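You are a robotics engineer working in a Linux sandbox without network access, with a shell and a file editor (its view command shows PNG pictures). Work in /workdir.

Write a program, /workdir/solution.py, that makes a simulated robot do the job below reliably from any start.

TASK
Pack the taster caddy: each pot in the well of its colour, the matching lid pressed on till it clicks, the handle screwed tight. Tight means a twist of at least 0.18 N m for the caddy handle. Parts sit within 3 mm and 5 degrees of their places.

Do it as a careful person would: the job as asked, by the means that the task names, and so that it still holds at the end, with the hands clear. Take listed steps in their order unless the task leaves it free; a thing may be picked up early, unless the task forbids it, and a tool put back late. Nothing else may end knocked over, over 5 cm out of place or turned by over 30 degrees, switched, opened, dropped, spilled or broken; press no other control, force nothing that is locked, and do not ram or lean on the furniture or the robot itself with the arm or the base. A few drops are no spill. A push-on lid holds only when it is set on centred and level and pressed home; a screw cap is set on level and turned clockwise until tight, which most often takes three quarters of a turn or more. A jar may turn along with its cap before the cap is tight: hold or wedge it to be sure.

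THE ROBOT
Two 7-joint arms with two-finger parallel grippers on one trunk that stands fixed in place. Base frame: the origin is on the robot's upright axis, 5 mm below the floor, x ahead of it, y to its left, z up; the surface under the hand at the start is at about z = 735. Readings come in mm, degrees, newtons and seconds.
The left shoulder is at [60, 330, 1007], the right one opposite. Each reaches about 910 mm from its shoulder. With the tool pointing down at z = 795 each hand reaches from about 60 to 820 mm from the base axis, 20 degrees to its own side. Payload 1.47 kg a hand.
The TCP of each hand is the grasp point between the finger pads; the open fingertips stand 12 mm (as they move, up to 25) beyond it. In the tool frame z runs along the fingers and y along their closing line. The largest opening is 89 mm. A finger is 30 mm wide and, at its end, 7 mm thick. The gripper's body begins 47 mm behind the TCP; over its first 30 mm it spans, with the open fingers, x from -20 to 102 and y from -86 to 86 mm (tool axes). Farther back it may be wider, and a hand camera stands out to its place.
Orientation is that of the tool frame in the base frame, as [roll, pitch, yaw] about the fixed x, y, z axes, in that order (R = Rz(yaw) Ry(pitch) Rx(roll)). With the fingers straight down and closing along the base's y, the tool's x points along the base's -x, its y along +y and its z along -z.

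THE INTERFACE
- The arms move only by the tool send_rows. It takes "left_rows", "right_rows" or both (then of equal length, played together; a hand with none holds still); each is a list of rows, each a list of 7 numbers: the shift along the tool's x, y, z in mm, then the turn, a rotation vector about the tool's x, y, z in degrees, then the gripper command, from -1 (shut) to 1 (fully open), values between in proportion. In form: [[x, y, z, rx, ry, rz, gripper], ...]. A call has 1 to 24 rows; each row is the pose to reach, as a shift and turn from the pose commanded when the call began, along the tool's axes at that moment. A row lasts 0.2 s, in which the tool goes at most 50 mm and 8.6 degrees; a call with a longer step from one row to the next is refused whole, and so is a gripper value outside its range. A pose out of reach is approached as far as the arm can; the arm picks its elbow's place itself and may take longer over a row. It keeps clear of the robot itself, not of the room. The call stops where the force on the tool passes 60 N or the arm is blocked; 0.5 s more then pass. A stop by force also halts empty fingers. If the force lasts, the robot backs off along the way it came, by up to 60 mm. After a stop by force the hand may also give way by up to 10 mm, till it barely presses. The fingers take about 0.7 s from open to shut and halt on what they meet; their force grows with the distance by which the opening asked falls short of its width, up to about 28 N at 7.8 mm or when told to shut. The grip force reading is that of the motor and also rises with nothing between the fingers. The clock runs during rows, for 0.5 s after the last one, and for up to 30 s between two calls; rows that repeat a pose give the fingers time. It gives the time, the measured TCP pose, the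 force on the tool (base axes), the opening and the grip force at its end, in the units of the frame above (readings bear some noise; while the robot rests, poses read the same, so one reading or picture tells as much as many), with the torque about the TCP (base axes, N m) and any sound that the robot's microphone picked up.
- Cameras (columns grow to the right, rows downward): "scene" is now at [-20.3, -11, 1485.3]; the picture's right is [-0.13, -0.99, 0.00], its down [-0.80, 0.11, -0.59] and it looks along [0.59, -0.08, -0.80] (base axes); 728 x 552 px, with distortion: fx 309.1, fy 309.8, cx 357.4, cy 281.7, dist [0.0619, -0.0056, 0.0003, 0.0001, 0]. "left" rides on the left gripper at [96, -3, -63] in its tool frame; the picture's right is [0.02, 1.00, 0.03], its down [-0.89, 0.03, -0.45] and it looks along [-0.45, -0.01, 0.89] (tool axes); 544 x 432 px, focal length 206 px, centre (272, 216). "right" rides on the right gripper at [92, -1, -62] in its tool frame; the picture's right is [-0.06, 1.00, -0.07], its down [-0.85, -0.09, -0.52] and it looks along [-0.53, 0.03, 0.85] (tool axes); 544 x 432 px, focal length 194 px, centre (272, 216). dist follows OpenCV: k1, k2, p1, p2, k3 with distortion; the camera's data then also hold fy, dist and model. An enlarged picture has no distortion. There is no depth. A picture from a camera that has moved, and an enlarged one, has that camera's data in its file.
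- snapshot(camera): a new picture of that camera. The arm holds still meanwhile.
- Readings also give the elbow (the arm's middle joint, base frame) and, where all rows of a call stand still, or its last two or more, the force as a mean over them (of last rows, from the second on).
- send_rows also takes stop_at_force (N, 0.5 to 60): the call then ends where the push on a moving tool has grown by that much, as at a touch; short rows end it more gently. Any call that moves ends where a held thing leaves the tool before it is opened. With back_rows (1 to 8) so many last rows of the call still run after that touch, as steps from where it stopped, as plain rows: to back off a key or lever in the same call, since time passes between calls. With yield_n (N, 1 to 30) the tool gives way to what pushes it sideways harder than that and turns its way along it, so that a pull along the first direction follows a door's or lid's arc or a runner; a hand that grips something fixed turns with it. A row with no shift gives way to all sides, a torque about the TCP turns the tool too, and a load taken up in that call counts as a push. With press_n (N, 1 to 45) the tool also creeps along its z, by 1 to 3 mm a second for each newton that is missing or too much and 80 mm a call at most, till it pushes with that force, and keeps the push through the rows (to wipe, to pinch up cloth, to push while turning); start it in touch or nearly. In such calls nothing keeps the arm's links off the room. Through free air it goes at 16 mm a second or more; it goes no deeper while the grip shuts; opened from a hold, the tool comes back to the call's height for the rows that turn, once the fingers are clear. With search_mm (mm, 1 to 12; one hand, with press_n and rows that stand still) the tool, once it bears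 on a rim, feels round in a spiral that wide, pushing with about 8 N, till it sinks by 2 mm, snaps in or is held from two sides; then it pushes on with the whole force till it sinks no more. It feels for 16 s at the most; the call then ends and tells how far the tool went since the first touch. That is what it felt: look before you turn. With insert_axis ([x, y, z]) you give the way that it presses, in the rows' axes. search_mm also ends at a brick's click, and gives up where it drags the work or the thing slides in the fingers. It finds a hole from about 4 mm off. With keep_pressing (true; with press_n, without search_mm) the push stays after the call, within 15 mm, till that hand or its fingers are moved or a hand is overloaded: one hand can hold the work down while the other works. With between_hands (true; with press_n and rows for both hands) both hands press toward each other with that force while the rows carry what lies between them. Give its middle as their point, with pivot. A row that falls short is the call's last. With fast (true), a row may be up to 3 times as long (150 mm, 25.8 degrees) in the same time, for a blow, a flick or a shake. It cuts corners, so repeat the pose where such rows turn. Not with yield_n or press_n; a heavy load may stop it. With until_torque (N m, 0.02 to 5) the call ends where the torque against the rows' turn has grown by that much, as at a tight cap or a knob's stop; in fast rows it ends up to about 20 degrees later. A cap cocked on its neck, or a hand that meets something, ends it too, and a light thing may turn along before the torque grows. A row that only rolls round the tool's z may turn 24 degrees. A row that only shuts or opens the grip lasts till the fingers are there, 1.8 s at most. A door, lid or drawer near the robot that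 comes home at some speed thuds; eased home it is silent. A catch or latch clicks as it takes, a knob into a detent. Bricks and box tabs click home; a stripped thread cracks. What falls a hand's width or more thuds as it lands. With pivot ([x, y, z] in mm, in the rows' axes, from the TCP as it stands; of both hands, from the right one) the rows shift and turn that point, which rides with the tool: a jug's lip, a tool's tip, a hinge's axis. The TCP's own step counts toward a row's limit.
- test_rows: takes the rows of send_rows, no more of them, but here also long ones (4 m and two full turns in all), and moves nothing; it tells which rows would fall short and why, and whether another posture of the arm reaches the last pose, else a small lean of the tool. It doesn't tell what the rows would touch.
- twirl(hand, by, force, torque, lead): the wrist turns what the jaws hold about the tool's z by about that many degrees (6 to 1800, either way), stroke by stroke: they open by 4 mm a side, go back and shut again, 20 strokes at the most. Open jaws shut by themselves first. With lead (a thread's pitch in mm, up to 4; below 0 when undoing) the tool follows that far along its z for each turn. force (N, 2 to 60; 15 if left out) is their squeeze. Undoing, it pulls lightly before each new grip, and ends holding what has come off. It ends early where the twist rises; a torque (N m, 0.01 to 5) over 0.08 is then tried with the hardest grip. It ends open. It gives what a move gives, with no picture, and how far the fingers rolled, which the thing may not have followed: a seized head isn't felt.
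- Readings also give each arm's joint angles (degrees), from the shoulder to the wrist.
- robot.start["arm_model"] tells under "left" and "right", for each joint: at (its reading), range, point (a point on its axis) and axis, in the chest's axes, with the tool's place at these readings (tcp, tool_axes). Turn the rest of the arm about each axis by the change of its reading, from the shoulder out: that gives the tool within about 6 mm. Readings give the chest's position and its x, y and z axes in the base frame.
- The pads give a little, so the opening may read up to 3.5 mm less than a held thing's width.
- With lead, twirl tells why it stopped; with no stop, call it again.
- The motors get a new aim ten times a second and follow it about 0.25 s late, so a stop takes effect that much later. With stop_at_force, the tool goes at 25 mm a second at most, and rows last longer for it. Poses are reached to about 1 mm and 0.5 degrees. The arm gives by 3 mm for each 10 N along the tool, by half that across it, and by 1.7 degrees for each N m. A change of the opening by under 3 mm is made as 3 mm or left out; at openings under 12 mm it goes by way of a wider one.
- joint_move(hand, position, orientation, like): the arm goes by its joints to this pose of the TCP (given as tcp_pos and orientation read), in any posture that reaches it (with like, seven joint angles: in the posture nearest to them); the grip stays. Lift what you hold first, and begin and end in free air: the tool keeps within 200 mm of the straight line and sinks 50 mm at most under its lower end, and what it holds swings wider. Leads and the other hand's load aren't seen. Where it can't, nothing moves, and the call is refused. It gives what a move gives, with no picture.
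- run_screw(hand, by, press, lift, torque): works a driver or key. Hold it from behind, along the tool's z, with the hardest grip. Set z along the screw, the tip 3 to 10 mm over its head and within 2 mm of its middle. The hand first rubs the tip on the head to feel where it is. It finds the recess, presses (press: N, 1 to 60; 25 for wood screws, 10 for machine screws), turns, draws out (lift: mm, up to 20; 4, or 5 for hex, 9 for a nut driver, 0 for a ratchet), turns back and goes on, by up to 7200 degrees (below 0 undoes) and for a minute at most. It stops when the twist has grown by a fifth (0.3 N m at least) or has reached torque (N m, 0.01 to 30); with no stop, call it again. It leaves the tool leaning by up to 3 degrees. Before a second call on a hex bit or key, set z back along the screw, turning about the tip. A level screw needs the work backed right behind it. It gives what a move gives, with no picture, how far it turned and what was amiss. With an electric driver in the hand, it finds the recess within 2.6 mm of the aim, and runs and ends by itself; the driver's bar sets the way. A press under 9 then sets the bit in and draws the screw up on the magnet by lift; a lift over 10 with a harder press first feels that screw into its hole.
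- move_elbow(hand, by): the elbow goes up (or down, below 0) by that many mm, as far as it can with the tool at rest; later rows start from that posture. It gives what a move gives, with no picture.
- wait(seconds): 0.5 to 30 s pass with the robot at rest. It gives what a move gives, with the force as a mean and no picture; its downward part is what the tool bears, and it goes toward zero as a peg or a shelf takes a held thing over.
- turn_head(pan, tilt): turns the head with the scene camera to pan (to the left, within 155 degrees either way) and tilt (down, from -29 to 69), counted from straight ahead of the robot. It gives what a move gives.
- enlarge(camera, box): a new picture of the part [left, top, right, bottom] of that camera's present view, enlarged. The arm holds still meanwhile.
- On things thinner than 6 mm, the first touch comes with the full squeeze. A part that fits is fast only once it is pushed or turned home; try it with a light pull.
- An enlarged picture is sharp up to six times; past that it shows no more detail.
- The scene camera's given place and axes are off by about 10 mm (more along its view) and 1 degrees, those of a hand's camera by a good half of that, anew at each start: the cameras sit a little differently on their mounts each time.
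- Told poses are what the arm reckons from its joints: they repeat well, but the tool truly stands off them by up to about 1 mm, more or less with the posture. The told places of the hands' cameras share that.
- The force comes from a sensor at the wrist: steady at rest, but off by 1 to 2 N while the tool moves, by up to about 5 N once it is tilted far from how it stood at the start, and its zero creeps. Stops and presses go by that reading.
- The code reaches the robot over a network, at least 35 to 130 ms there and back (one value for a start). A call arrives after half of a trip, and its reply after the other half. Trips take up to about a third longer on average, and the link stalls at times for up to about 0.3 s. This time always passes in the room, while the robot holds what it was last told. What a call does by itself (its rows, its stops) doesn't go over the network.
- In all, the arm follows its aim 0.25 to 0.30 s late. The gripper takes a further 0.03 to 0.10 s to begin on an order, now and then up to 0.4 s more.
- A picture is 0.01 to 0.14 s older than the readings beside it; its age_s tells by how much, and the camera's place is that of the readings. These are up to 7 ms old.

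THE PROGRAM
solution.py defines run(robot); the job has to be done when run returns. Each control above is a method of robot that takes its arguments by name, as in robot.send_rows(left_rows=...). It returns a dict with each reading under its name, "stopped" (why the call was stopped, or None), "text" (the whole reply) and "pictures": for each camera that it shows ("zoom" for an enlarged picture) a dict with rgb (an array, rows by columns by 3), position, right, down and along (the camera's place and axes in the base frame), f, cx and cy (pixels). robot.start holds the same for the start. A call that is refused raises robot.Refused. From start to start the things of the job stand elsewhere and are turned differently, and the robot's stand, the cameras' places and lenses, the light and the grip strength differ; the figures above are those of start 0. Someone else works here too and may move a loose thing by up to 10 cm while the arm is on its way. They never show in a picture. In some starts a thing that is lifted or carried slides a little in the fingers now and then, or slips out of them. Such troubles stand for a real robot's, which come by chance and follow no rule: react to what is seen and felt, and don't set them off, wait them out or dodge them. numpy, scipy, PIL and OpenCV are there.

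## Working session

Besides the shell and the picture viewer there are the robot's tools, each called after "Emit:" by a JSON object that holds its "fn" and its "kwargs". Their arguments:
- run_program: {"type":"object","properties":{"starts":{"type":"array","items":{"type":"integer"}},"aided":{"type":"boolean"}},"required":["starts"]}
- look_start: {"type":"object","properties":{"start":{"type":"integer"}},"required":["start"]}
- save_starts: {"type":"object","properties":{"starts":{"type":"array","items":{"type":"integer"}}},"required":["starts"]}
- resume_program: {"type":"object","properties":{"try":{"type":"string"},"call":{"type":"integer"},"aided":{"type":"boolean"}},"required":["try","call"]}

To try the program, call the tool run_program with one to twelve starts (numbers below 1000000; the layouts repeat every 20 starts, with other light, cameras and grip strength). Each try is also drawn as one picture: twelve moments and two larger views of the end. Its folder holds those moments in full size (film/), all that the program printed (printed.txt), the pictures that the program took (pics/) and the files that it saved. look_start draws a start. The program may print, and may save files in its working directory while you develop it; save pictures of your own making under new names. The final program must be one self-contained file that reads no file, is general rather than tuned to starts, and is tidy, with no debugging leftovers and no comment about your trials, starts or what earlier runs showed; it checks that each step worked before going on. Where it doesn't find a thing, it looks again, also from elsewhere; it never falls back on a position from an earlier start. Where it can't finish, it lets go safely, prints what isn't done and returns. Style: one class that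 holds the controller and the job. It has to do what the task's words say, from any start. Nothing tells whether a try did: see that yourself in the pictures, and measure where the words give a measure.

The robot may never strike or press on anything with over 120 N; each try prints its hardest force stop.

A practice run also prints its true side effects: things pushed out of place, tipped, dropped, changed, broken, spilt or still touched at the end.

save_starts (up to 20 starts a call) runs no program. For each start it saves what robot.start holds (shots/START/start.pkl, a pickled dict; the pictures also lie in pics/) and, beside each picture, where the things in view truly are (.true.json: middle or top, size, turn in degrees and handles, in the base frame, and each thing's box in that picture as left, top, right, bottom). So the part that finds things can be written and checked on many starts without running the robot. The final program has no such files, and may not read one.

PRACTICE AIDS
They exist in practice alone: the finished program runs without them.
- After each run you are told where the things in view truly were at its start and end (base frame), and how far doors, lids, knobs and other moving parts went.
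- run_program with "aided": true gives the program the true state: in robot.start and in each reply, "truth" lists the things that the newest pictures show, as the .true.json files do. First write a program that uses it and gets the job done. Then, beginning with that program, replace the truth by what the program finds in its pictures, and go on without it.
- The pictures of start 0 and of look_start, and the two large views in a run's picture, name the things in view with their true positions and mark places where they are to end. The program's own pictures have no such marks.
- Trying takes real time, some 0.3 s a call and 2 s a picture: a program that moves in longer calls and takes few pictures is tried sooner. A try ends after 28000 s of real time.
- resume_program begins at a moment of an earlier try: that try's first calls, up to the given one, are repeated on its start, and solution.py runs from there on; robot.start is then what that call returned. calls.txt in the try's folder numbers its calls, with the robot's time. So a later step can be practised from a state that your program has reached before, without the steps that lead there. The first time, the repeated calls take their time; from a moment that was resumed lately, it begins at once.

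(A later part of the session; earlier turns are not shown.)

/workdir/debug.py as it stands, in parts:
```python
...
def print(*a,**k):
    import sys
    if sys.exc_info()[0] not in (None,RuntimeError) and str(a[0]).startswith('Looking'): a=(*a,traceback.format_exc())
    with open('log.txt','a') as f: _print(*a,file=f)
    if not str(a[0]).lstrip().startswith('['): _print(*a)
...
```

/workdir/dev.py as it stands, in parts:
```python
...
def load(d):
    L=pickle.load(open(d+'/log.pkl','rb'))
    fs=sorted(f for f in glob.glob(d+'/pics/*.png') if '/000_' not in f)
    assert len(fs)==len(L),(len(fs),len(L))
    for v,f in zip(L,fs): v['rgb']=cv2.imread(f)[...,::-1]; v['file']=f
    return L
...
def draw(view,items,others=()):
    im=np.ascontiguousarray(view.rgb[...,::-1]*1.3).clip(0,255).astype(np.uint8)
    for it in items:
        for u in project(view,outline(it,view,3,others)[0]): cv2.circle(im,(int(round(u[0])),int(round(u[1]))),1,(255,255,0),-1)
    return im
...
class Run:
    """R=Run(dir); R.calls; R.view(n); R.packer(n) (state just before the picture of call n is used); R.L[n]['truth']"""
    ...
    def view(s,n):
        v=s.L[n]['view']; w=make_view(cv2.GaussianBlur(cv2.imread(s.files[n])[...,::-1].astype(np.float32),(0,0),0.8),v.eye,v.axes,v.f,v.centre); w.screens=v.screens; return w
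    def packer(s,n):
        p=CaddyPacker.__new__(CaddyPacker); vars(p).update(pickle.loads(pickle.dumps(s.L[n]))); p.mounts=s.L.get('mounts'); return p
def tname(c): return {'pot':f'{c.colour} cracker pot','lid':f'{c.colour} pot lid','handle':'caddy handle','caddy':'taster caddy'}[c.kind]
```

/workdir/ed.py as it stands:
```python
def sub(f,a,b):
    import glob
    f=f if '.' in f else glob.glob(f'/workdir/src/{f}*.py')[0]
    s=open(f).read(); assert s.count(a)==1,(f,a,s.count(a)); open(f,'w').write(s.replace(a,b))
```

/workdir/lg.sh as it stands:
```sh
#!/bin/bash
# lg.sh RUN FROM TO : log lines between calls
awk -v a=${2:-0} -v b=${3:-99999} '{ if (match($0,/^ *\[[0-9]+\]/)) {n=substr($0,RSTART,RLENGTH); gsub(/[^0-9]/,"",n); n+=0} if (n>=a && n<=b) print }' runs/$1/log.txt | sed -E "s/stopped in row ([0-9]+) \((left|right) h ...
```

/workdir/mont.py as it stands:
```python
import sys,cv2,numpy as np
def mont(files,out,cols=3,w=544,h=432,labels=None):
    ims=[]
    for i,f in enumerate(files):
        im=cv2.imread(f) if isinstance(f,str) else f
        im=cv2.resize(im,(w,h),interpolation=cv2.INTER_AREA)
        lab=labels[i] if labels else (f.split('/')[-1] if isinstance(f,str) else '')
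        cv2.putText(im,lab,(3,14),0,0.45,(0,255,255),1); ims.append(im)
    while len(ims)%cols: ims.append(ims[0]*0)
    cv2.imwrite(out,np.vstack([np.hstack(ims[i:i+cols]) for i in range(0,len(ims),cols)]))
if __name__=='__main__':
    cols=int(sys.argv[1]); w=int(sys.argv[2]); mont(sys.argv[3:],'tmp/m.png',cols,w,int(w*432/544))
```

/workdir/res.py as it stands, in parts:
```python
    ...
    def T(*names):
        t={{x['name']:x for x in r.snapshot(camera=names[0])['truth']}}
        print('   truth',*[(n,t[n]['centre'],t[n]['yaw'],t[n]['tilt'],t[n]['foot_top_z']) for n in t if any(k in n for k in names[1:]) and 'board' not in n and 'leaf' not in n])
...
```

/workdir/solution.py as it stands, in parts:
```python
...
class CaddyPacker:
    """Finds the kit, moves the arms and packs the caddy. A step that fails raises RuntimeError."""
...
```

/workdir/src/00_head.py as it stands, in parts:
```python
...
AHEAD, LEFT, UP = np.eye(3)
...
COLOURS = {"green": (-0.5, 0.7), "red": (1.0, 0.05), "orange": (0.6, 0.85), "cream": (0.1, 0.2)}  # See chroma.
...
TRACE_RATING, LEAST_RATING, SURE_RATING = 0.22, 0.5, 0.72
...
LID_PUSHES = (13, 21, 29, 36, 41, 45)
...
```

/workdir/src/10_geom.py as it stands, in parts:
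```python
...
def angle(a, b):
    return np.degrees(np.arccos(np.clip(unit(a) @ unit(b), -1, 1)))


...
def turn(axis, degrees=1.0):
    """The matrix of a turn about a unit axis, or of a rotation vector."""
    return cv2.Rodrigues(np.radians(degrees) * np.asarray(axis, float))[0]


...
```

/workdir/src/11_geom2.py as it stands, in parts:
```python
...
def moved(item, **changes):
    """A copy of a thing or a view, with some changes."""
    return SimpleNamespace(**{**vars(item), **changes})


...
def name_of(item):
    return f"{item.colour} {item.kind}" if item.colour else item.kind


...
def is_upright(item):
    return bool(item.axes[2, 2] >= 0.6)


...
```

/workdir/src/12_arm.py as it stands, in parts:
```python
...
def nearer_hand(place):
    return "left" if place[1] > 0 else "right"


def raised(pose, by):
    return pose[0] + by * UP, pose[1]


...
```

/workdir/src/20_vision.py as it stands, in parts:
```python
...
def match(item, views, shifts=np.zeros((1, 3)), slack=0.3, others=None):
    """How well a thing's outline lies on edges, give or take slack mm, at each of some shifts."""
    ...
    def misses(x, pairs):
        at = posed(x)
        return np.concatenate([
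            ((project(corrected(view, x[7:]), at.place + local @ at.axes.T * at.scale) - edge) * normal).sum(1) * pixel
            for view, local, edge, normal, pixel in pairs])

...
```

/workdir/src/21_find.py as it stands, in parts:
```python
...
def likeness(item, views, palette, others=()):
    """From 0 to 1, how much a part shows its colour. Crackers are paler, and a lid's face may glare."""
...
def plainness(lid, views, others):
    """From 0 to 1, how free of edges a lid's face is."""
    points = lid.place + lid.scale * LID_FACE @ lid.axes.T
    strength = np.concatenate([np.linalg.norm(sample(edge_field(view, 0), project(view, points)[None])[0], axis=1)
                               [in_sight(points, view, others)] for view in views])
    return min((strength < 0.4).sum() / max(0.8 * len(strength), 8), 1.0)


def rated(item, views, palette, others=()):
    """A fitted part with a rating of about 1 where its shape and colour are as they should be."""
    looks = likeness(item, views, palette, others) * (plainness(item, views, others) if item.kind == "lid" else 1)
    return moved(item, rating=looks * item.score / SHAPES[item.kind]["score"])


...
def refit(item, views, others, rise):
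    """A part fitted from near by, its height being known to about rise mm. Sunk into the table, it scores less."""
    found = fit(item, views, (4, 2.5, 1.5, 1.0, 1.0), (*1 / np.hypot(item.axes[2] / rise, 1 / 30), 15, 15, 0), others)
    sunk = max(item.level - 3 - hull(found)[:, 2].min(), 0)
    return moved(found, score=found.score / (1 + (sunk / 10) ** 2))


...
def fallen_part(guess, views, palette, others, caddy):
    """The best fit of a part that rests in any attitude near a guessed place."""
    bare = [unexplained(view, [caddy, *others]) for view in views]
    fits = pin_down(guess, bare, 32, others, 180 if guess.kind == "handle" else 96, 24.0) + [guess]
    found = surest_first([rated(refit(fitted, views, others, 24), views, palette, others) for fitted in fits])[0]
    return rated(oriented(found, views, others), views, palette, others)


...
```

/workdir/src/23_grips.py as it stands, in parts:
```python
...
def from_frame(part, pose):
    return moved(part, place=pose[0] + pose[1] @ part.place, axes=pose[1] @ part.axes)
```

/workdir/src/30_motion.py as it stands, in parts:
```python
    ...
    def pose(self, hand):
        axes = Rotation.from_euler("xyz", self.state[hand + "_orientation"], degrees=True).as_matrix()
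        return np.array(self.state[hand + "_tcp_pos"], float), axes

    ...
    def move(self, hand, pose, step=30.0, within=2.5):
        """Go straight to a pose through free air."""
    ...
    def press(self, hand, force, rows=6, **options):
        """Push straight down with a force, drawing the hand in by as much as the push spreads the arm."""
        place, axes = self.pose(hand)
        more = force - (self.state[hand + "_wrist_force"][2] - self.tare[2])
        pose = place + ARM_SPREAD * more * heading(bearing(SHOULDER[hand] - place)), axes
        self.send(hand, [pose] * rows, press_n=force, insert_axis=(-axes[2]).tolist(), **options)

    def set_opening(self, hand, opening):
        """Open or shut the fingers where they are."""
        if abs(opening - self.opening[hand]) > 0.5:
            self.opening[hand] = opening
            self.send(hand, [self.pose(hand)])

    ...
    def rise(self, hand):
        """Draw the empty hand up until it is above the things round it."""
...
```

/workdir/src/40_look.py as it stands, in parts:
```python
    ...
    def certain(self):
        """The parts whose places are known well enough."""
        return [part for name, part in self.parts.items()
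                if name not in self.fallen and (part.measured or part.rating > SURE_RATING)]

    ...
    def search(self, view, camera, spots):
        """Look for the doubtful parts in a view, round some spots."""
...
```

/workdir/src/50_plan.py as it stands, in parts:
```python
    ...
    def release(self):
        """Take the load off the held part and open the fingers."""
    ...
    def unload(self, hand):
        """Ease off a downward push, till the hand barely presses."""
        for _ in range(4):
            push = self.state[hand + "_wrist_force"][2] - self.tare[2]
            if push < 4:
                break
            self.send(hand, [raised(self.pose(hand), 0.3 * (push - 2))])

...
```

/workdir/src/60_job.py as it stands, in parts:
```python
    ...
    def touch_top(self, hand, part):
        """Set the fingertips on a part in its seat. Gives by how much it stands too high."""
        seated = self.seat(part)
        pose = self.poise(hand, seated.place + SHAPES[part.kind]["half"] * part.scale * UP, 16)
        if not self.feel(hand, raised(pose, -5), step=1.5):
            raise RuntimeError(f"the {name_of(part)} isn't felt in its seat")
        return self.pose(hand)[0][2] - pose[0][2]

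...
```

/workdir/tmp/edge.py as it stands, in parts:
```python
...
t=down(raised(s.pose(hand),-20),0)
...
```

```bash
cd /workdir && f=$(grep -l "\[259\] send_rows {} p\[569.1" runs/03[1-7]*/log.txt); echo $f; d=$(dirname $f); ./lg.sh $(basename $d) 245 275; sed -n 250,262p $d/calls.txt | tr '\n' ';'; python3 - <<'E'
from dev import *
for d in sorted(glob.glob('runs/03[1257]_*')):
    L=pickle.load(open(d+'/log.pkl','rb')); n=max(k for k in L if isinstance(k,int)); t=L[n]['truth']
    try: print(d,[t[c+' pot lid']['centre'][2]-t[c+' cracker pot']['centre'][2] for c in COLOURS],round(25*L[n]['caddy'].scale,1))
    except Exception as e: print(d,e)
E
cat > tmp/x.py <<'E'
hand=s.held.hand
_n=CaddyPacker.note
def note(s,o):
    if hand+'_tcp_pos' in o: print(' .',r.n,o[hand+'_tcp_pos'],o[hand+'_orientation'],o[hand+'_wrist_force'],o[hand+'_width'],o['stopped'],[l for l in o['text'].splitlines() if l.startswith('heard')])
    return _n(s,o)
CaddyPacker.note=note
T(hand,'red pot lid')
print(s.tare,s.state[hand+'_wrist_force'],s.state[hand+'_tcp_pos'])
s.tare=np.array([0,0,0.])
s.press(hand,7); T(hand,'red pot lid')
s.unload(hand); T(hand,'red pot lid')
s.release(); T(hand,'red pot lid')
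s.rise(hand); T(hand,'red pot lid')
E
python3 res.py runs/037_start14292 446 tmp/x.py
```

```text
runs/035_start5105/log.txt
[246] t398 pick_up: orange lid left tilt 0 h -4.2 open 68 merit 16.7 margin 1.9 ease 8,32 w 51.7/52.2
[251] t405 check_hold: orange lid [568.6 82.5 818. ] tilt 0.2 sc 0.73 r 0.97 ERR [-1.4 0.5 -0. ] T0 d [-0. 0.6 0. ] [ 0. -0. 0.]
[251] t405 follow_caddy: True caddy [614. 39.3 751. ] tilt 0.0 sc 0.79 r 0.00 ERR [-1. 0.3 0.4] T0 yaw -0.1
 [254] {saf: 3.0} p[570.5, 83.8, 804.3] F[-0.3, -0.3, 0.5] T[0.06, -0.09, -0.01] w51.7 q7 -30.6 TOUCH 17
 [255] {press_n: 7} p[570.4, 83.8, 804.1] F[-1.0, -0.3, 6.1] T[0.04, -0.07, -0.01] w51.7 q7 -30.4 
 [259] {} p[569.1, 85.0, 802.2] F[-0.5, -0.3, 0.1] T[0.06, -0.09, -0.01] w68.0 q7 -30.3 [heard: snap] 
 [265] {saf: 3.0} p[570.3, 83.3, 816.8] F[-0.8, -0.4, 1.1] T[0.08, -0.11, -0.01] w14.1 q7 -33.5 TOUCH 13
[265] t424 touch_top: orange lid 1.2
 [266] {press_n: 13} p[570.9, 83.1, 816.1] F[-3.0, 0.8, 13.4] T[0.15, 0.04, 0.0] w14.1 q7 -33.5 
[274] t436 recognise: 1 green lid [ 495.4 -249.8 739.2] tilt 0.0 sc 0.77 r 0.97 ERR [-0.6 0.2 -0.8] T0
[274] t436 recognise: 1 handle [ 550.9 -176.2 748.5] tilt 88.2 sc 0.47 r 0.81 ERR [-1.1 0.8 -0.5] T89
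250 404.6 s wait;251 404.6 s enlarge;252 405.8 s send_rows;253 406.6 s send_rows;254 410.6 s send_rows;255 412.4 s send_rows;256 413.1 s send_rows;257 413.9 s send_rows;258 414.7 s send_rows;259 415.7 s send_rows;260 417.0 s send_rows;261 418.2 s send_rows;262 419.0 s send_rows;runs/031_start141 [25.0, 25.0, 25.0, 25.0] 25.4
runs/031_start142 [23.0, 23.0, 23.0, 23.0] 23.8
runs/031_start143 [26.0, 26.0, 26.0, 26.0] 25.6
runs/031_start145 [23.0, 23.0, 23.0, 23.0] 23.1
runs/031_start153 [24.0, 24.0, 24.0, 24.0] 24.6
runs/031_start159 [25.0, 25.0, 25.0, 25.0] 25.0
runs/032_start160 [27.0, 27.0, 27.0, 27.0] 26.8
runs/032_start164 [24.0, 24.0, 24.0, 24.0] 24.3
runs/032_start166 [26.0, 26.0, 26.0, 26.0] 25.9
runs/032_start167 [27.0, 27.0, 27.0, 27.0] 26.5
runs/032_start170 [26.0, 26.0, 26.0, 26.0] 25.4
runs/032_start171 [26.0, 26.0, 26.0, 26.0] 26.0
runs/035_start10217 [26.0, 26.0, 26.0, 26.0] 25.7
runs/035_start11239 [25.0, 25.0, 25.0, 25.0] 25.0
runs/035_start2041 [25.0, 25.0, 25.0, 25.0] 25.5
runs/035_start3062 [23.0, 23.0, 23.0, 23.0] 23.9
runs/035_start4083 [26.0, 26.0, 26.0, 26.0] 25.6
runs/035_start5105 [23.0, 23.0, 24.0, 23.0] 23.1
runs/035_start6129 [23.0, 23.0, 23.0, 23.0] 23.3
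runs/035_start7153 [24.0, 24.0, 24.0, 24.0] 24.7
runs/035_start8174 [27.0, 27.0, 27.0, 27.0] 27.0
runs/035_start9196 [27.0, 27.0, 27.0, 27.0] 26.8
runs/037_start12241 [25.0, 25.0, 25.0, 16.0] 25.4
runs/037_start13268 [25.0, 25.0, 25.0, 25.0] 25.6
runs/037_start14292 [23.0, 25.0, 23.0, 23.0] 23.5
runs/037_start15315 [24.0, 24.0, 24.0, 24.0] 23.6
runs/037_start16338 [23.0, 23.0, -22.0, 23.0] 23.2
runs/037_start17347 [27.0, -26.0, -17.0, 27.0] 26.6
state from call 439
```

Emit:
{"fn": "resume_program", "kwargs": {"try": "037_start14292", "call": 446, "aided": true}}

```text
start 14292: the program ran to its end; ended at 811 s after 11 calls; force stops 0; side effects: none; picture: runs/041_start14292/film.png
truly, at the start (base frame, mm): taster caddy middle [642.0, -111.0, 740.0], turned -84.0 degrees; red cracker pot middle [684.0, -368.0, 755.0], turned -64.0 degrees; green cracker pot middle [729.0, 173.0, 747.0], turned -19.0 degrees; orange cracker pot middle [451.0, -317.0, 755.0], turned 162.0 degrees; cream cracker pot middle [667.0, 9.0, 751.0], turned 83.0 degrees; red pot lid middle [602.0, 164.0, 735.0], turned 155.0 degrees; green pot lid middle [504.0, -309.0, 735.0], turned -168.0 degrees; orange pot lid middle [454.0, -419.0, 735.0], turned -142.0 degrees; cream pot lid middle [467.0, 17.0, 735.0], turned 65.0 degrees; caddy handle middle [680.0, -270.0, 740.0], turned -99.0 degrees; caddy parts board middle [561.0, 106.0, 725.0], turned -76.0 degrees; caddy parts board middle [565.0, -346.0, 725.0], turned -87.0 degrees
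truly, at the end (base frame, mm): taster caddy middle [642.0, -111.0, 740.0], turned -84.0 degrees; red cracker pot middle [683.0, -61.0, 757.0], turned -41.0 degrees; green cracker pot middle [691.0, -151.0, 757.0], turned -167.0 degrees; orange cracker pot middle [592.0, -70.0, 757.0], turned -174.0 degrees; cream cracker pot middle [600.0, -161.0, 757.0], turned 41.0 degrees; red pot lid middle [683.0, -61.0, 782.0], turned 131.0 degrees; green pot lid middle [691.0, -151.0, 780.0], turned -156.0 degrees; orange pot lid middle [592.0, -70.0, 780.0], turned -106.0 degrees; cream pot lid middle [600.0, -161.0, 780.0], turned 41.0 degrees; caddy handle middle [680.0, -270.0, 740.0], turned -99.0 degrees; caddy parts board middle [561.0, 106.0, 725.0], turned -76.0 degrees; caddy leaflet middle [890.0, -229.0, 854.0], turned -102.0 degrees; caddy parts board middle [565.0, -346.0, 725.0], turned -87.0 degrees
truly, parts that move: brown mailer front wall turns from 90 (shut) to 0 (open) degrees: 0 at the start, 0 to 0 on the way, 0 at the end; brown mailer left front ear turns from 90 (shut) to 0 (open) degrees: -0 at the start, -0 to -0 on the way, -0 at the end; brown mailer right front ear turns from 90 (shut) to 0 (open) degrees: -0 at the start, -0 to -0 on the way, -0 at the end; brown mailer left outer wall turns from 90 (shut) to 0 (open) degrees: 0 at the start, 0 to 0 on the way, 0 at the end; brown mailer left wall top turns from 90 (shut) to 0 (open) degrees: 0 at the start, 0 to 0 on the way, 0 at the end; brown mailer left inner wall turns from 90 (shut) to 0 (open) degrees: 0 at the start, 0 to 0 on the way, 0 at the end
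   truth ('red pot lid', [682.0, -61.0, 782.0], 131.0, 0, [776.0, 787.0])
 . 449 [685.2, -59.8, 801.5] [-179.7, -10.0, 12.0] [-1.3, -0.8, 7.3] 53.3 None []
   truth ('red pot lid', [683.0, -61.0, 781.0], 131.0, 0, [775.0, 787.0])
 . 451 [685.3, -60.0, 801.7] [-179.7, -10.0, 12.0] [-0.5, 0.2, 5.2] 53.3 None []
 . 452 [685.3, -60.2, 801.8] [-179.7, -10.0, 12.0] [0.1, 0.5, 3.8] 53.3 None []
   truth ('red pot lid', [683.0, -61.0, 781.0], 131.0, 0, [776.0, 787.0])
 . 454 [683.6, -60.5, 798.2] [-179.7, -10.0, 12.0] [-0.1, 0.1, 0.1] 69.1 None ['heard: snap']
   truth ('red pot lid', [683.0, -61.0, 782.0], 131.0, 0, [776.0, 787.0])
 . 456 [683.8, -60.6, 830.3] [-179.7, -10.0, 12.0] [0.1, 0.0, 0.1] 69.1 None []
   truth ('red pot lid', [683.0, -61.0, 782.0], 131.0, 0, [776.0, 787.0])
```

```bash
cd /workdir; python3 - <<'E'
import glob,re,collections
C=collections.defaultdict(collections.Counter)
for f in sorted(glob.glob('runs/0[23]*/log.txt')):
    cur=None
    for l in open(f):
        m=re.search(r'pick_up: (\w+) lid',l)
        if m: cur=m.group(1)
        if 'heard: snap' in l:
            m=re.search(r"send_rows (\{.*?\})",l); C[cur][m.group(1) if m else l[:40]]+=1
for k,v in C.items(): print(k,sorted(v.items()))
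E
cat > tmp/x.py <<'E'
hand=s.held.hand
_n=CaddyPacker.note
def note(s,o):
    if hand+'_tcp_pos' in o: print(' .',r.n,o[hand+'_tcp_pos'],o[hand+'_wrist_force'],o[hand+'_width'],(o['stopped'] or '')[:30],[l for l in o['text'].splitlines() if l.startswith('heard')])
    return _n(s,o)
CaddyPacker.note=note
part=from_frame(s.held,s.pose(hand))
s.tare=np.array([0,0,0.])
s.press(hand,7)
s.release(); print(s.state['text'][:1200]); T(hand,'red pot lid')
print(s.touch_top(hand,part))
for f in LID_PUSHES: s.press(hand,f); T(hand,'red pot lid')
s.unload(hand); s.rise(hand); T(hand,'red pot lid')
print(s.touch_top(hand,part))
E
python3 res.py runs/037_start14292 446 tmp/x.py
```

```text
orange [("{'press_n': 13}", 9), ("{'press_n': 21}", 8), ("{'press_n': 29}", 6), ("{'press_n': 36}", 6), ("{'press_n': 41}", 2), ("{'press_n': 7}", 4), ('{}', 1)]
green [("{'press_n': 13}", 10), ("{'press_n': 21}", 8), ("{'press_n': 29}", 10), ("{'press_n': 36}", 3), ("{'press_n': 41}", 3), ("{'press_n': 7}", 4)]
cream [("{'press_n': 13}", 8), ("{'press_n': 21}", 8), ("{'press_n': 29}", 10), ("{'press_n': 36}", 6), ("{'press_n': 41}", 1), ("{'press_n': 7}", 4), ('{}', 1)]
red [("{'press_n': 13}", 10), ("{'press_n': 21}", 6), ("{'press_n': 29}", 9), ("{'press_n': 36}", 6), ("{'press_n': 41}", 3), ("{'press_n': 7}", 2), ('{}', 1)]
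state from call 439
```

Emit:
{"fn": "resume_program", "kwargs": {"try": "037_start14292", "call": 446, "aided": true}}

```text
start 14292: the program ran to its end; ended at 841 s after 34 calls; force stops 0; side effects: caddy lid red is still touched; picture: runs/042_start14292/film.png
truly, at the start (base frame, mm): taster caddy middle [642.0, -111.0, 740.0], turned -84.0 degrees; red cracker pot middle [684.0, -368.0, 755.0], turned -64.0 degrees; green cracker pot middle [729.0, 173.0, 747.0], turned -19.0 degrees; orange cracker pot middle [451.0, -317.0, 755.0], turned 162.0 degrees; cream cracker pot middle [667.0, 9.0, 751.0], turned 83.0 degrees; red pot lid middle [602.0, 164.0, 735.0], turned 155.0 degrees; green pot lid middle [504.0, -309.0, 735.0], turned -168.0 degrees; orange pot lid middle [454.0, -419.0, 735.0], turned -142.0 degrees; cream pot lid middle [467.0, 17.0, 735.0], turned 65.0 degrees; caddy handle middle [680.0, -270.0, 740.0], turned -99.0 degrees; caddy parts board middle [561.0, 106.0, 725.0], turned -76.0 degrees; caddy parts board middle [565.0, -346.0, 725.0], turned -87.0 degrees
truly, at the end (base frame, mm): taster caddy middle [642.0, -110.0, 740.0], turned -84.0 degrees; red cracker pot middle [683.0, -61.0, 757.0], turned -42.0 degrees; green cracker pot middle [691.0, -151.0, 757.0], turned -167.0 degrees; orange cracker pot middle [592.0, -70.0, 757.0], turned -174.0 degrees; cream cracker pot middle [601.0, -161.0, 757.0], turned 41.0 degrees; red pot lid middle [683.0, -61.0, 782.0], turned 130.0 degrees; green pot lid middle [691.0, -151.0, 780.0], turned -156.0 degrees; orange pot lid middle [592.0, -70.0, 780.0], turned -107.0 degrees; cream pot lid middle [601.0, -161.0, 780.0], turned 41.0 degrees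; caddy handle middle [680.0, -270.0, 740.0], turned -99.0 degrees; caddy parts board middle [561.0, 106.0, 725.0], turned -76.0 degrees; caddy leaflet middle [890.0, -229.0, 854.0], turned -102.0 degrees; caddy parts board middle [565.0, -346.0, 725.0], turned -87.0 degrees
59.2, -13.9, -2.7, 121.1, -0.6, 72.7, -71.4]
left_elbow: [48.1, 315.1, 1304.1]
right_tcp_pos: [684.1, -59.8, 798.7]
right_orientation: [-179.7, -10.0, 12.0]
right_wrist_force: [0.1, 0.0, 0.2]
right_mean force: [-0.01, 0.06, 0.97]
right_ft_torque: [-0.03, -0.02, 0.01]
right_width: 69.1
right_grasp_force: 0.0
right_joint angles: [27.5, 45.2, -4.9, 82.6, 2.4, 42.5, 10.7]
right_elbow: [279.0, -221.2, 1176.0]
right joints allow a turn about the tool's z of: [190.0, -210.0]
chest position: [0.1, 0.0, 1007.1]
chest axes: [[1.0, 0.0, 0.0], [0.0, 1.0, 0.0], [0.0, 0.0, 1.0]]
head pan, tilt: [0.0, 52.0]
heard: snap
   truth ('red pot lid', [683.0, -61.0, 782.0], 131.0, 0, [776.0, 787.0])
 . 453 [683.5, -60.4, 830.2] [0.0, 0.0, 0.1] 69.1  []
 . 454 [683.6, -60.3, 830.2] [0.1, 0.1, 0.1] 13.9  []
 . 455 [683.6, -60.5, 835.8] [-0.1, 0.2, 0.1] 13.9  []
 . 456 [681.3, -60.3, 834.4] [0.1, -0.2, 0.0] 13.9  []
 . 457 [681.7, -60.3, 827.8] [0.0, 0.2, 0.2] 13.9  []
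 . 458 [681.6, -60.9, 812.4] [0.0, 0.2, 0.9] 13.9 stopped in row 14 (right hand) []
1.5685009446027607
 . 459 [681.5, -60.8, 811.9] [-2.4, -0.8, 12.8] 13.9  []
   truth ('red pot lid', [683.0, -61.0, 781.0], 131.0, 0, [776.0, 787.0])
 . 461 [681.8, -60.3, 811.6] [-5.7, -2.6, 21.6] 13.9  []
   truth ('red pot lid', [684.0, -60.0, 781.0], 131.0, 0, [776.0, 787.0])
 . 463 [682.1, -60.1, 811.5] [-9.3, -3.5, 29.2] 14.4  []
   truth ('red pot lid', [684.0, -60.0, 781.0], 131.0, 0, [776.0, 787.0])
 . 465 [682.1, -60.0, 811.3] [-11.3, -4.1, 36.5] 14.9  []
   truth ('red pot lid', [684.0, -60.0, 781.0], 131.0, 0, [775.0, 787.0])
 . 467 [682.3, -59.7, 811.5] [-14.7, -5.8, 43.9] 13.9  []
   truth ('red pot lid', [684.0, -60.0, 781.0], 131.0, 0, [775.0, 787.0])
 . 469 [682.4, -59.4, 811.5] [-14.6, -6.0, 45.0] 13.9  []
   truth ('red pot lid', [684.0, -60.0, 781.0], 131.0, 0, [775.0, 787.0])
 . 471 [682.0, -59.6, 811.7] [-6.3, -2.3, 29.5] 13.7  []
 . 472 [681.3, -60.0, 811.7] [-0.3, 0.3, 18.5] 13.7  []
 . 473 [681.1, -60.1, 811.9] [1.4, 0.7, 12.4] 13.7  []
 . 474 [680.2, -60.6, 812.1] [1.7, 1.0, 8.6] 13.7  []
 . 475 [677.4, -63.0, 824.5] [-0.1, -0.1, -0.3] 12.5 stopped in row 2 (right hand): []
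 . 476 [680.0, -60.6, 833.8] [-0.3, 0.1, -0.2] 12.5  []
   truth ('red pot lid', [683.0, -62.0, 782.0], 130.0, 0, [776.0, 787.0])
 . 478 [681.6, -60.6, 834.5] [0.0, 0.0, 0.1] 12.5  []
 . 479 [680.8, -60.3, 827.1] [-0.1, 0.1, 0.2] 12.5  []
 . 480 [682.3, -60.3, 812.3] [0.0, 0.3, 0.7] 12.5 stopped in row 14 (right hand) []
1.468500944602738
```

```bash
cd /workdir && grep -h "heard" runs/037_start14292/log.txt runs/035_start5105/log.txt | cut -c1-130; cat > tmp/x.py <<'E'
hand=s.held.hand
_n=CaddyPacker.note
def note(s,o):
    if hand+'_tcp_pos' in o: print(' .',r.n,o[hand+'_tcp_pos'],o[hand+'_wrist_force'],o[hand+'_width'],(o['stopped'] or '')[:30],[l for l in o['text'].splitlines() if l.startswith('heard')])
    return _n(s,o)
CaddyPacker.note=note
part=from_frame(s.held,s.pose(hand)); p0=s.pose(hand)
s.tare=np.array([0,0,0.])
s.press(hand,7)
s.release(); T(hand,'red')
s.move(hand,raised(p0,0.5),within=0.5); s.set_opening(hand,0); s.move(hand,raised(p0,8),step=1); s.note(r.wait(seconds=2)); T(hand,'red')
s.move(hand,raised(p0,0),step=1); s.press(hand,15); T(hand,'red'); s.unload(hand); s.set_opening(hand,69); T(hand,'red')
E
python3 res.py runs/037_start14292 446 tmp/x.py
```

```text
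     [305] send_rows {'press_n': 7} p[601.8, -160.0, 799.3] F[-0.5, -0.9, 5.6] T[0.03, 0.08, 0.02] w53.3 q7 -45.0  ['heard: snap']
     [367] send_rows {'press_n': 7} p[592.2, -70.1, 797.9] F[-0.5, -0.3, 5.0] T[0.0, 0.05, 0.02] w53.3 q7 -2.3  ['heard: snap'] 
     [417] send_rows {'press_n': 13} p[691.1, -150.6, 810.4] F[-2.8, -0.7, 12.6] T[-0.03, 0.09, 0.01] w13.7 q7 -58.8  ['heard: sna
     [451] send_rows {} p[683.9, -60.9, 798.8] F[0.1, -0.1, 0.2] T[-0.01, -0.02, 0.01] w69.1 q7 10.7  ['heard: snap'] 
     [191] send_rows {'press_n': 13} p[658.3, 83.2, 815.1] F[-5.5, 1.1, 13.7] T[0.17, 0.1, 0.02] w14.1 q7 -7.9  ['heard: snap'] 
     [229] send_rows {'press_n': 13} p[570.2, -6.1, 814.8] F[-2.2, 0.8, 12.3] T[0.12, -0.02, 0.0] w14.1 q7 48.6  ['heard: snap'] 
     [259] send_rows {} p[569.1, 85.0, 802.2] F[-0.5, -0.3, 0.1] T[0.06, -0.09, -0.01] w68.0 q7 -30.3  ['heard: snap'] 
     [291] send_rows {'press_n': 7} p[661.6, -7.4, 805.6] F[-1.7, -0.1, 6.1] T[0.12, 0.04, 0.01] w51.7 q7 -10.8  ['heard: snap'] 
state from call 439
```

Emit:
{"fn": "resume_program", "kwargs": {"try": "037_start14292", "call": 446, "aided": true}}

```text
start 14292: the program ran to its end; ended at 827 s after 22 calls; force stops 0; side effects: the hand isn't clear of caddy lid green; picture: runs/043_start14292/film.png
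truly, at the start (base frame, mm): taster caddy middle [642.0, -111.0, 740.0], turned -84.0 degrees; red cracker pot middle [684.0, -368.0, 755.0], turned -64.0 degrees; green cracker pot middle [729.0, 173.0, 747.0], turned -19.0 degrees; orange cracker pot middle [451.0, -317.0, 755.0], turned 162.0 degrees; cream cracker pot middle [667.0, 9.0, 751.0], turned 83.0 degrees; red pot lid middle [602.0, 164.0, 735.0], turned 155.0 degrees; green pot lid middle [504.0, -309.0, 735.0], turned -168.0 degrees; orange pot lid middle [454.0, -419.0, 735.0], turned -142.0 degrees; cream pot lid middle [467.0, 17.0, 735.0], turned 65.0 degrees; caddy handle middle [680.0, -270.0, 740.0], turned -99.0 degrees; caddy parts board middle [561.0, 106.0, 725.0], turned -76.0 degrees; caddy parts board middle [565.0, -346.0, 725.0], turned -87.0 degrees
truly, at the end (base frame, mm): taster caddy middle [642.0, -111.0, 740.0], turned -84.0 degrees; red cracker pot middle [683.0, -61.0, 757.0], turned -41.0 degrees; green cracker pot middle [691.0, -151.0, 757.0], turned -167.0 degrees; orange cracker pot middle [592.0, -70.0, 757.0], turned -174.0 degrees; cream cracker pot middle [600.0, -161.0, 757.0], turned 41.0 degrees; red pot lid middle [683.0, -61.0, 782.0], turned 131.0 degrees; green pot lid middle [691.0, -151.0, 780.0], turned -156.0 degrees; orange pot lid middle [592.0, -70.0, 780.0], turned -106.0 degrees; cream pot lid middle [600.0, -161.0, 780.0], turned 41.0 degrees; caddy handle middle [680.0, -270.0, 740.0], turned -99.0 degrees; caddy parts board middle [561.0, 106.0, 725.0], turned -76.0 degrees; caddy leaflet middle [890.0, -229.0, 854.0], turned -102.0 degrees; caddy parts board middle [565.0, -346.0, 725.0], turned -87.0 degrees
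 . 448 [685.0, -60.1, 801.6] [-1.4, -0.2, 7.2] 53.3  []
 . 449 [685.1, -59.9, 801.7] [-0.9, -0.7, 5.2] 53.3  []
 . 450 [685.1, -60.1, 801.8] [-0.1, 0.3, 3.8] 53.3  []
 . 451 [684.1, -59.8, 798.7] [0.1, 0.0, 0.2] 69.1  ['heard: snap']
   truth ('red cracker pot', [682.0, -61.0, 757.0], -41.0, 0, [730.0, 783.0]) ('red pot lid', [683.0, -61.0, 782.0], 131.0, 0, [776.0, 787.0])
 . 453 [684.0, -61.1, 801.7] [0.0, -0.1, 0.0] 69.1  []
 . 454 [684.5, -59.4, 802.4] [-0.1, 0.2, 0.3] 69.1  []
 . 455 [684.4, -60.2, 802.4] [-0.1, -0.1, 0.2] 69.1  []
 . 456 [684.3, -60.2, 802.3] [-0.1, 0.1, 0.2] 53.3  []
 . 457 [685.3, -59.6, 809.8] [-0.1, 0.2, -0.4] 53.3  []
 . 458 [685.2, -59.7, 809.7] [0.0, 0.1, -0.3] 53.3  []
   truth ('red cracker pot', [683.0, -61.0, 764.0], -41.0, 1, [738.0, 791.0]) ('red pot lid', [683.0, -61.0, 789.0], 131.0, 1, [783.0, 795.0])
 . 460 [684.2, -60.1, 802.3] [0.0, 0.0, 0.5] 53.3  []
 . 461 [685.1, -59.6, 802.0] [-4.2, -1.7, 14.8] 53.3  []
   truth ('red cracker pot', [683.0, -60.0, 757.0], -41.0, 0, [730.0, 783.0]) ('red pot lid', [684.0, -60.0, 781.0], 131.0, 0, [776.0, 787.0])
 . 463 [684.9, -59.5, 802.1] [-1.3, -0.5, 9.4] 53.3  []
 . 464 [684.9, -59.6, 802.1] [-0.2, -0.1, 6.9] 53.3  []
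 . 465 [684.8, -59.6, 802.2] [0.6, 0.2, 5.4] 53.3  []
 . 466 [684.6, -59.7, 802.3] [1.2, 0.5, 4.1] 53.3  []
 . 467 [684.5, -59.8, 802.3] [0.1, 0.1, 0.2] 69.1  []
   truth ('red cracker pot', [683.0, -61.0, 757.0], -41.0, 0, [730.0, 783.0]) ('red pot lid', [683.0, -61.0, 782.0], 131.0, 0, [776.0, 787.0])
```

```bash
cd /workdir; python3 - <<'E'
from dev import *
R=Run('037_start12241')
ns=[n for n in R.calls if 258<=n<=270]; print(ns)
ns=ns[-3:]
p=R.packer(ns[-1]); views=[R.view(n) for n in ns]
g=p.parts['cream lid']; others=[o for o in p.certain() if name_of(o)!='cream lid']
hand=nearer_hand(g.place)
f=fallen_part(g,views,p.palette[hand],others,p.caddy)
t=R.L[ns[-1]]['truth']['cream pot lid']; print(t)
print(f.place,angle(f.axes[:,2],UP),f.score,f.rating,likeness(f,views,p.palette[hand],others),plainness(f,views,others))
best=None
for yaw in range(0,360,15):
    h=refit(moved(g,place=np.array(t['centre']),axes=turn(UP,yaw)@turn(LEFT,107)),views,others,4)
    if best is None or h.score>best.score: best=h
h=rated(best,views,p.palette[hand],others)
print(h.place,angle(h.axes[:,2],UP),h.score,h.rating,likeness(h,views,p.palette[hand],others),plainness(h,views,others))
ims=[draw(v,[h],others) for v in views]+[draw(v,[f],others) for v in views]
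ims=[cv2.resize(i,(480,400)) for i in ims]
cv2.imwrite('tmp/m.png',np.vstack([np.hstack(ims[:3]),np.hstack(ims[3:])]))
E
```

```text
[261, 264, 267, 270]
{'name': 'cream pot lid', 'centre': [607.0, 18.0, 794.0], 'size': [58.0, 58.0, 12.0], 'yaw': 128.0, 'tilt': 107, 'foot_top_z': [754.0, 834.0]}
[608.06  16.76 795.35] 107.26247082697218 0.3735579810063233 0.4669474762579041 1.0 1.0
[608.06  16.77 795.3 ] 107.23257599262855 0.3739964182342963 0.4674955227928704 1.0 1.0
```

View /workdir/tmp/m.png

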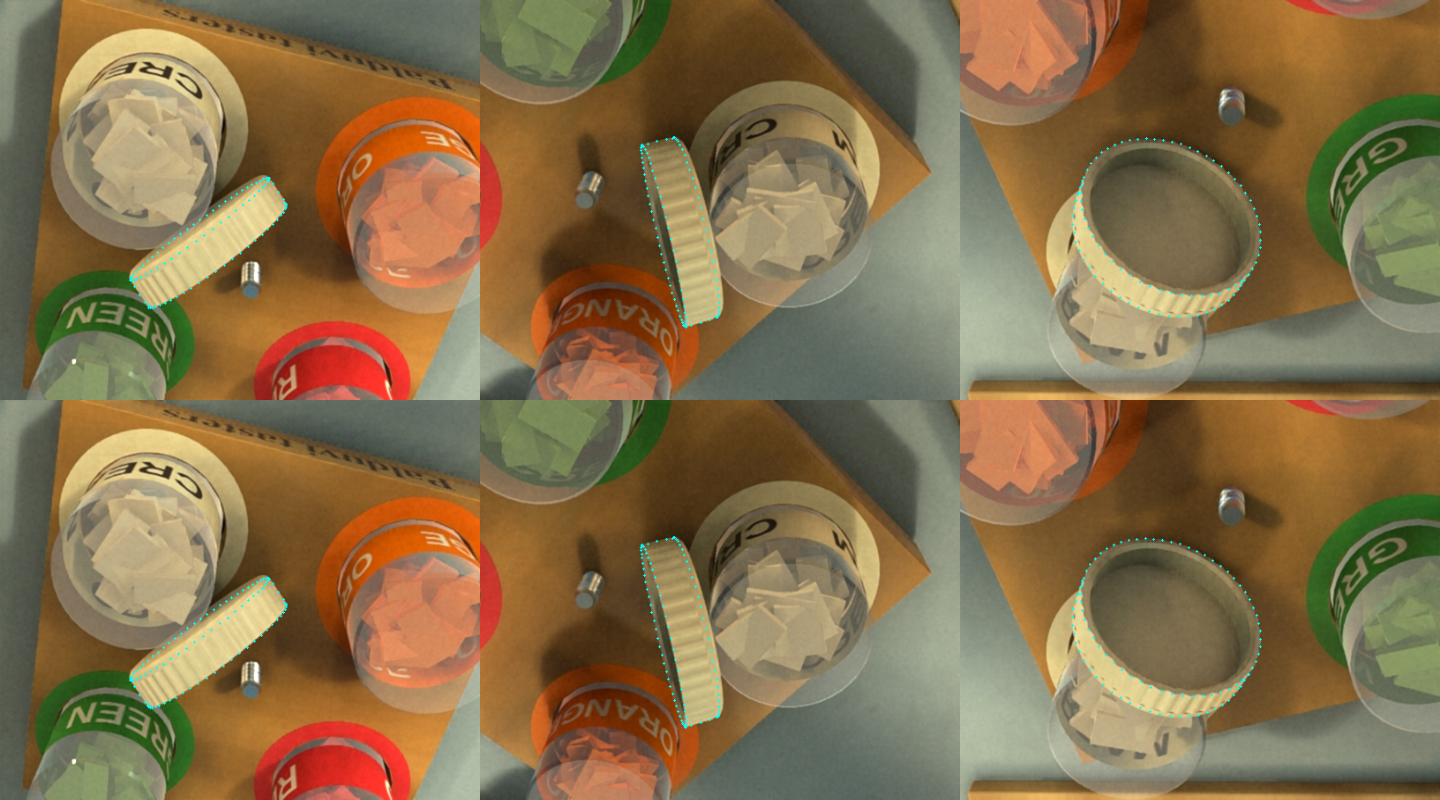

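```bash
cd /workdir && cat > t_insp.py <<'E'
from dev import *
for d in sorted(sum((glob.glob('runs/'+a) for a in sys.argv[1:]),[])):
    R=Run(d); out=[]
    for l in open(d+'/log.txt'):
        m=re.match(r'\[(\d+)\] t\d+ inspect: (\w+) .*-> (\w+ lid|\w+ pot|handle)',l)
        if not m: continue
        n,name=int(m.group(1)),m.group(3)
        if n not in R.calls or any(o[0]==n for o in out): continue
        ns=R.calls[R.calls.index(n)-2:R.calls.index(n)+1]
        p=R.packer(n)
        if not all(name in R.L[k]['parts'] for k in ns): continue
        g=p.parts[name]; others=[o for o in p.certain() if name_of(o)!=name]; hand=nearer_hand(g.place)
        f=fallen_part(g,[R.view(k) for k in ns],p.palette[hand],others,p.caddy)
        t=R.L[n]['truth'][tname(g)]
        out.append((n,name,round(float(np.linalg.norm(f.place-t['centre']))),round(angle(f.axes[:,2],UP)),round(float(f.rating),2)))
    print(d,'TRUE',[o[1:] for o in out if o[2]<8],'\n   FALSE',[(o[0],)+o[3:] for o in out if o[2]>=8],flush=True)
E
(timeout 550 python3 t_insp.py 037_start12241 > tmp/i1.txt 2>&1 & timeout 550 python3 t_insp.py '031_*' '037_start1[345]*' '035_*' > tmp/i2.txt 2>&1; wait); cat tmp/i1.txt tmp/i2.txt
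```

```text
runs/031_start141 TRUE [('green pot', 1, 0, 1.06), ('red pot', 1, 0, 1.17), ('red pot', 1, 0, 1.11), ('cream pot', 0, 0, 1.07)] 
   FALSE []
runs/031_start142 TRUE [('orange pot', 1, 0, 1.08), ('cream lid', 1, 180, 0.66), ('green lid', 1, 0, 0.99), ('cream lid', 1, 180, 0.69), ('cream lid', 1, 180, 0.68), ('handle', 1, 89, 0.81)] 
   FALSE []
runs/031_start143 TRUE [('cream pot', 0, 0, 0.92), ('green pot', 0, 0, 0.94), ('red pot', 1, 68, 0.95), ('orange lid', 1, 0, 1.01), ('cream lid', 1, 0, 0.77)] 
   FALSE [(183, 100, 0.02), (193, 27, 0.02), (202, 151, 0.06)]
runs/031_start145 TRUE [('green pot', 1, 67, 0.92), ('orange pot', 1, 0, 1.11), ('cream pot', 1, 90, 0.76), ('red pot', 2, 90, 0.81), ('red lid', 1, 1, 1.01)] 
   FALSE []
runs/031_start153 TRUE [('cream pot', 1, 68, 0.76)] 
   FALSE [(76, 109, 0.36)]
runs/031_start159 TRUE [('red pot', 1, 68, 0.95), ('cream pot', 1, 89, 0.65), ('red pot', 1, 0, 1.04), ('red lid', 1, 0, 0.94), ('cream lid', 2, 0, 0.8), ('green lid', 1, 13, 0.99), ('handle', 2, 89, 0.91), ('handle', 2, 89, 0.92)] 
   FALSE []
runs/035_start10217 TRUE [] 
   FALSE []
runs/035_start11239 TRUE [('green lid', 1, 0, 0.8), ('handle', 1, 89, 0.8)] 
   FALSE []
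runs/035_start2041 TRUE [] 
   FALSE []
runs/035_start3062 TRUE [('orange pot', 1, 0, 1.15), ('green lid', 1, 0, 1.03), ('green lid', 1, 0, 1.03)] 
   FALSE []
runs/035_start4083 TRUE [] 
   FALSE []
runs/035_start5105 TRUE [] 
   FALSE []
runs/035_start6129 TRUE [] 
   FALSE []
```

```bash
cd /workdir && (nohup python3 t_insp.py 037_start12241 > tmp/i1.txt 2>&1 &) ; sleep 570; cat tmp/i1.txt
```

```text
(no output)
```

```bash
cd /workdir && grep -c "inspect:" runs/037_start12241/log.txt; for i in $(seq 56); do [ -s tmp/i1.txt ] && break; sleep 10; done; cat tmp/i1.txt
```

```text
189
runs/037_start12241 TRUE [('cream pot', 1, 14, 1.12), ('cream lid', 2, 107, 0.47), ('orange lid', 2, 0, 0.98), ('orange lid', 2, 37, 0.9), ('cream lid', 2, 107, 0.47), ('red lid', 1, 90, 0.72), ('cream lid', 2, 108, 0.45), ('cream lid', 2, 106, 0.46), ('cream lid', 6, 152, 0.17), ('cream lid', 2, 106, 0.43), ('cream lid', 2, 107, 0.47)] 
   FALSE [(221, 67, 0.13), (231, 12, 0.27), (244, 153, 0.06), (257, 109, 0.07), (284, 154, 0.17), (296, 19, 0.04), (309, 58, 0.12), (318, 153, 0.19), (391, 12, 0.29), (401, 62, 0.07), (421, 20, 0.21), (435, 145, 0.21), (444, 54, 0.12), (460, 58, 0.09), (469, 151, 0.21), (513, 60, 0.08), (523, 17, 0.28), (536, 154, 0.06), (549, 152, 0.2), (562, 32, 0.2), (571, 53, 0.19), (585, 159, 0.18), (601, 57, 0.09), (610, 151, 0.2), (649, 180, 1.06), (659, 60, 0.07), (669, 18, 0.28), (682, 153, 0.07), (695, 117, 0.01), (704, 106, 0.23), (717, 34, 0.21), (747, 58, 0.12), (756, 152, 0.2), (854, 14, 0.31), (864, 59, 0.05), (876, 154, 0.07), (889, 73, 0.12), (903, 47, 0.15), (916, 24, 0.27), (925, 52, 0.11), (941, 58, 0.11), (950, 146, 0.2), (1032, 16, 0.25), (1042, 56, 0.05), (1054, 68, 0.03), (1087, 144, 0.19), (1108, 80, 0.17), (1121, 58, 0.11), (1130, 152, 0.21),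 (1151, 67, 0.14), (1161, 13, 0.29), (1174, 65, 0.14), (1205, 157, 0.19), (1226, 80, 0.18), (1239, 58, 0.12), (1248, 143, 0.27), (1269, 14, 0.27), (1279, 43, 0.07), (1291, 88, 0.03), (1304, 72, 0.11), (1322, 29, 0.2), (1343, 78, 0.15), (1356, 58, 0.1), (1365, 152, 0.22), (1386, 14, 0.31), (1396, 60, 0.07), (1408, 88, 0.03), (1421, 71, 0.16), (1430, 44, 0.14), (1443, 23, 0.13), (1457, 32, 0.21), (1473, 58, 0.11), (1482, 152, 0.21)]
```

```bash
cd /workdir && python3 - <<'E'
from ed import sub
sub('40','''        if found.rating > LEAST_RATING:
            self.parts[name] = moved(found, measured=True)''','''        if self.is_credible(found):
            self.parts[name] = moved(found, measured=True)''')
sub('40','''    def beside(self, part):''','''    def is_credible(self, found):
        """Whether a part's rating in close views is high enough. Less is asked of a tipped or an often missed one."""
        return found.rating > LEAST_RATING - 0.11 * (not is_upright(found)) - 0.1 * (self.misses[name_of(found)] > 2)

    def beside(self, part):''')
sub('40','''        if found.rating < LEAST_RATING - 0.1 * (not is_upright(found)) - 0.1 * (self.misses[name_of(part)] > 2):
''','''        if not self.is_credible(found):
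''')
E
sed -n 205,216p runs/037_start12241/calls.txt | tr '\n' ';'; python3 res.py runs/037_start12241 212
```

```text
205 350.7 s wait;206 351.8 s send_rows;207 356.2 s send_rows;208 357.3 s send_rows;209 359.9 s joint_move;210 360.0 s enlarge;211 360.1 s enlarge;212 360.1 s enlarge;213 379.4 s joint_move;214 380.5 s wait;215 380.5 s enlarge;216 383.8 s joint_move;state from call 212
```

Emit:
{"fn": "resume_program", "kwargs": {"try": "037_start12241", "call": 212, "aided": true}}

```text
start 12241: the program ran to its end; ended at 961 s after 277 calls; force stops 0; side effects: none; picture: runs/044_start12241/film.png
truly, at the start (base frame, mm): taster caddy middle [629.0, 45.0, 760.0], turned -78.0 degrees; red cracker pot middle [541.0, 281.0, 776.0], turned -60.0 degrees; green cracker pot middle [665.0, 253.0, 776.0], turned 13.0 degrees; orange cracker pot middle [618.0, -144.0, 776.0], turned -67.0 degrees; cream cracker pot middle [539.0, -214.0, 776.0], turned -16.0 degrees; red pot lid middle [745.0, -222.0, 754.0], turned 58.0 degrees; green pot lid middle [685.0, 431.0, 752.0], turned 49.0 degrees; orange pot lid middle [524.0, 172.0, 754.0], turned -153.0 degrees; cream pot lid middle [731.0, 274.0, 754.0], turned -79.0 degrees; caddy handle middle [769.0, -117.0, 761.0], turned 45.0 degrees; brown mailer right front ear middle [541.0, -650.0, 741.0], turned to -0.0 degrees (shut 90.0, open 0.0); brown mailer front wall middle [613.0, -552.0, 741.0], turned to 0.0 degrees (shut 90.0, open 0.0); brown mailer right outer wall middle [609.0, -704.0, 741.0], turned to 0.0 degrees (shut 90.0, open 0.0); caddy parts board middle [574.0, 298.0, 744.0], turned 110.0 degrees; brown mailer right wall top middle [591.0, -728.0, 741.0], turned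 to 0.0 degrees (shut 90.0, open 0.0); brown mailer right inner wall middle [573.0, -752.0, 741.0], turned to 0.0 degrees (shut 90.0, open 0.0)
truly, at the end (base frame, mm): taster caddy middle [629.0, 45.0, 760.0], turned -78.0 degrees; red cracker pot middle [667.0, 101.0, 778.0], turned -71.0 degrees; green cracker pot middle [686.0, 7.0, 778.0], turned -11.0 degrees; orange cracker pot middle [571.0, 81.0, 778.0], turned -43.0 degrees; cream cracker pot middle [591.0, -14.0, 778.0], turned 42.0 degrees; red pot lid middle [667.0, 101.0, 803.0], turned 71.0 degrees; green pot lid middle [686.0, 7.0, 803.0], turned 2.0 degrees; orange pot lid middle [571.0, 81.0, 803.0], turned -166.0 degrees; cream pot lid middle [566.0, -186.0, 754.0], turned 23.0 degrees; caddy handle middle [768.0, -116.0, 761.0], turned 81.0 degrees; brown mailer right front ear middle [541.0, -650.0, 741.0], turned to -0.0 degrees (shut 90.0, open 0.0); brown mailer right inner wall middle [573.0, -752.0, 741.0], turned to 0.0 degrees (shut 90.0, open 0.0); brown mailer right wall top middle [591.0, -728.0, 741.0], turned to 0.0 degrees (shut 90.0, open 0.0)
truly, parts that move: brown mailer right front ear turns from 90 (shut) to 0 (open) degrees: -0 at the start, -0 to -0 on the way, -0 at the end; brown mailer front wall turns from 90 (shut) to 0 (open) degrees: 0 at the start, 0 to 0 on the way, 0 at the end; brown mailer right outer wall turns from 90 (shut) to 0 (open) degrees: 0 at the start, 0 to 0 on the way, 0 at the end; brown mailer right wall top turns from 90 (shut) to 0 (open) degrees: 0 at the start, 0 to 0 on the way, 0 at the end; brown mailer right inner wall turns from 90 (shut) to 0 (open) degrees: 0 at the start, 0 to 0 on the way, 0 at the end; brown mailer left front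 ear turns from 90 (shut) to 0 (open) degrees: -0 at the start, -0 to -0 on the way, -0 at the end; brown mailer left inner wall turns from 90 (shut) to 0 (open) degrees: 0 at the start, 0 to 0 on the way, 0 at the end; brown mailer left wall top turns from 90 (shut) to 0 (open) degrees: 0 at the start, 0 to 0 on the way, 0 at the end
Looking again: the fingers can't get at the cream lid.
Looking again: the fingers can't get at the cream lid.
Looking again: the fingers can't get at the cream lid.
Looking again: the fingers can't get at the cream lid.
Looking again: the fingers can't get at the cream lid.
Not done: cream lid, handle.
```

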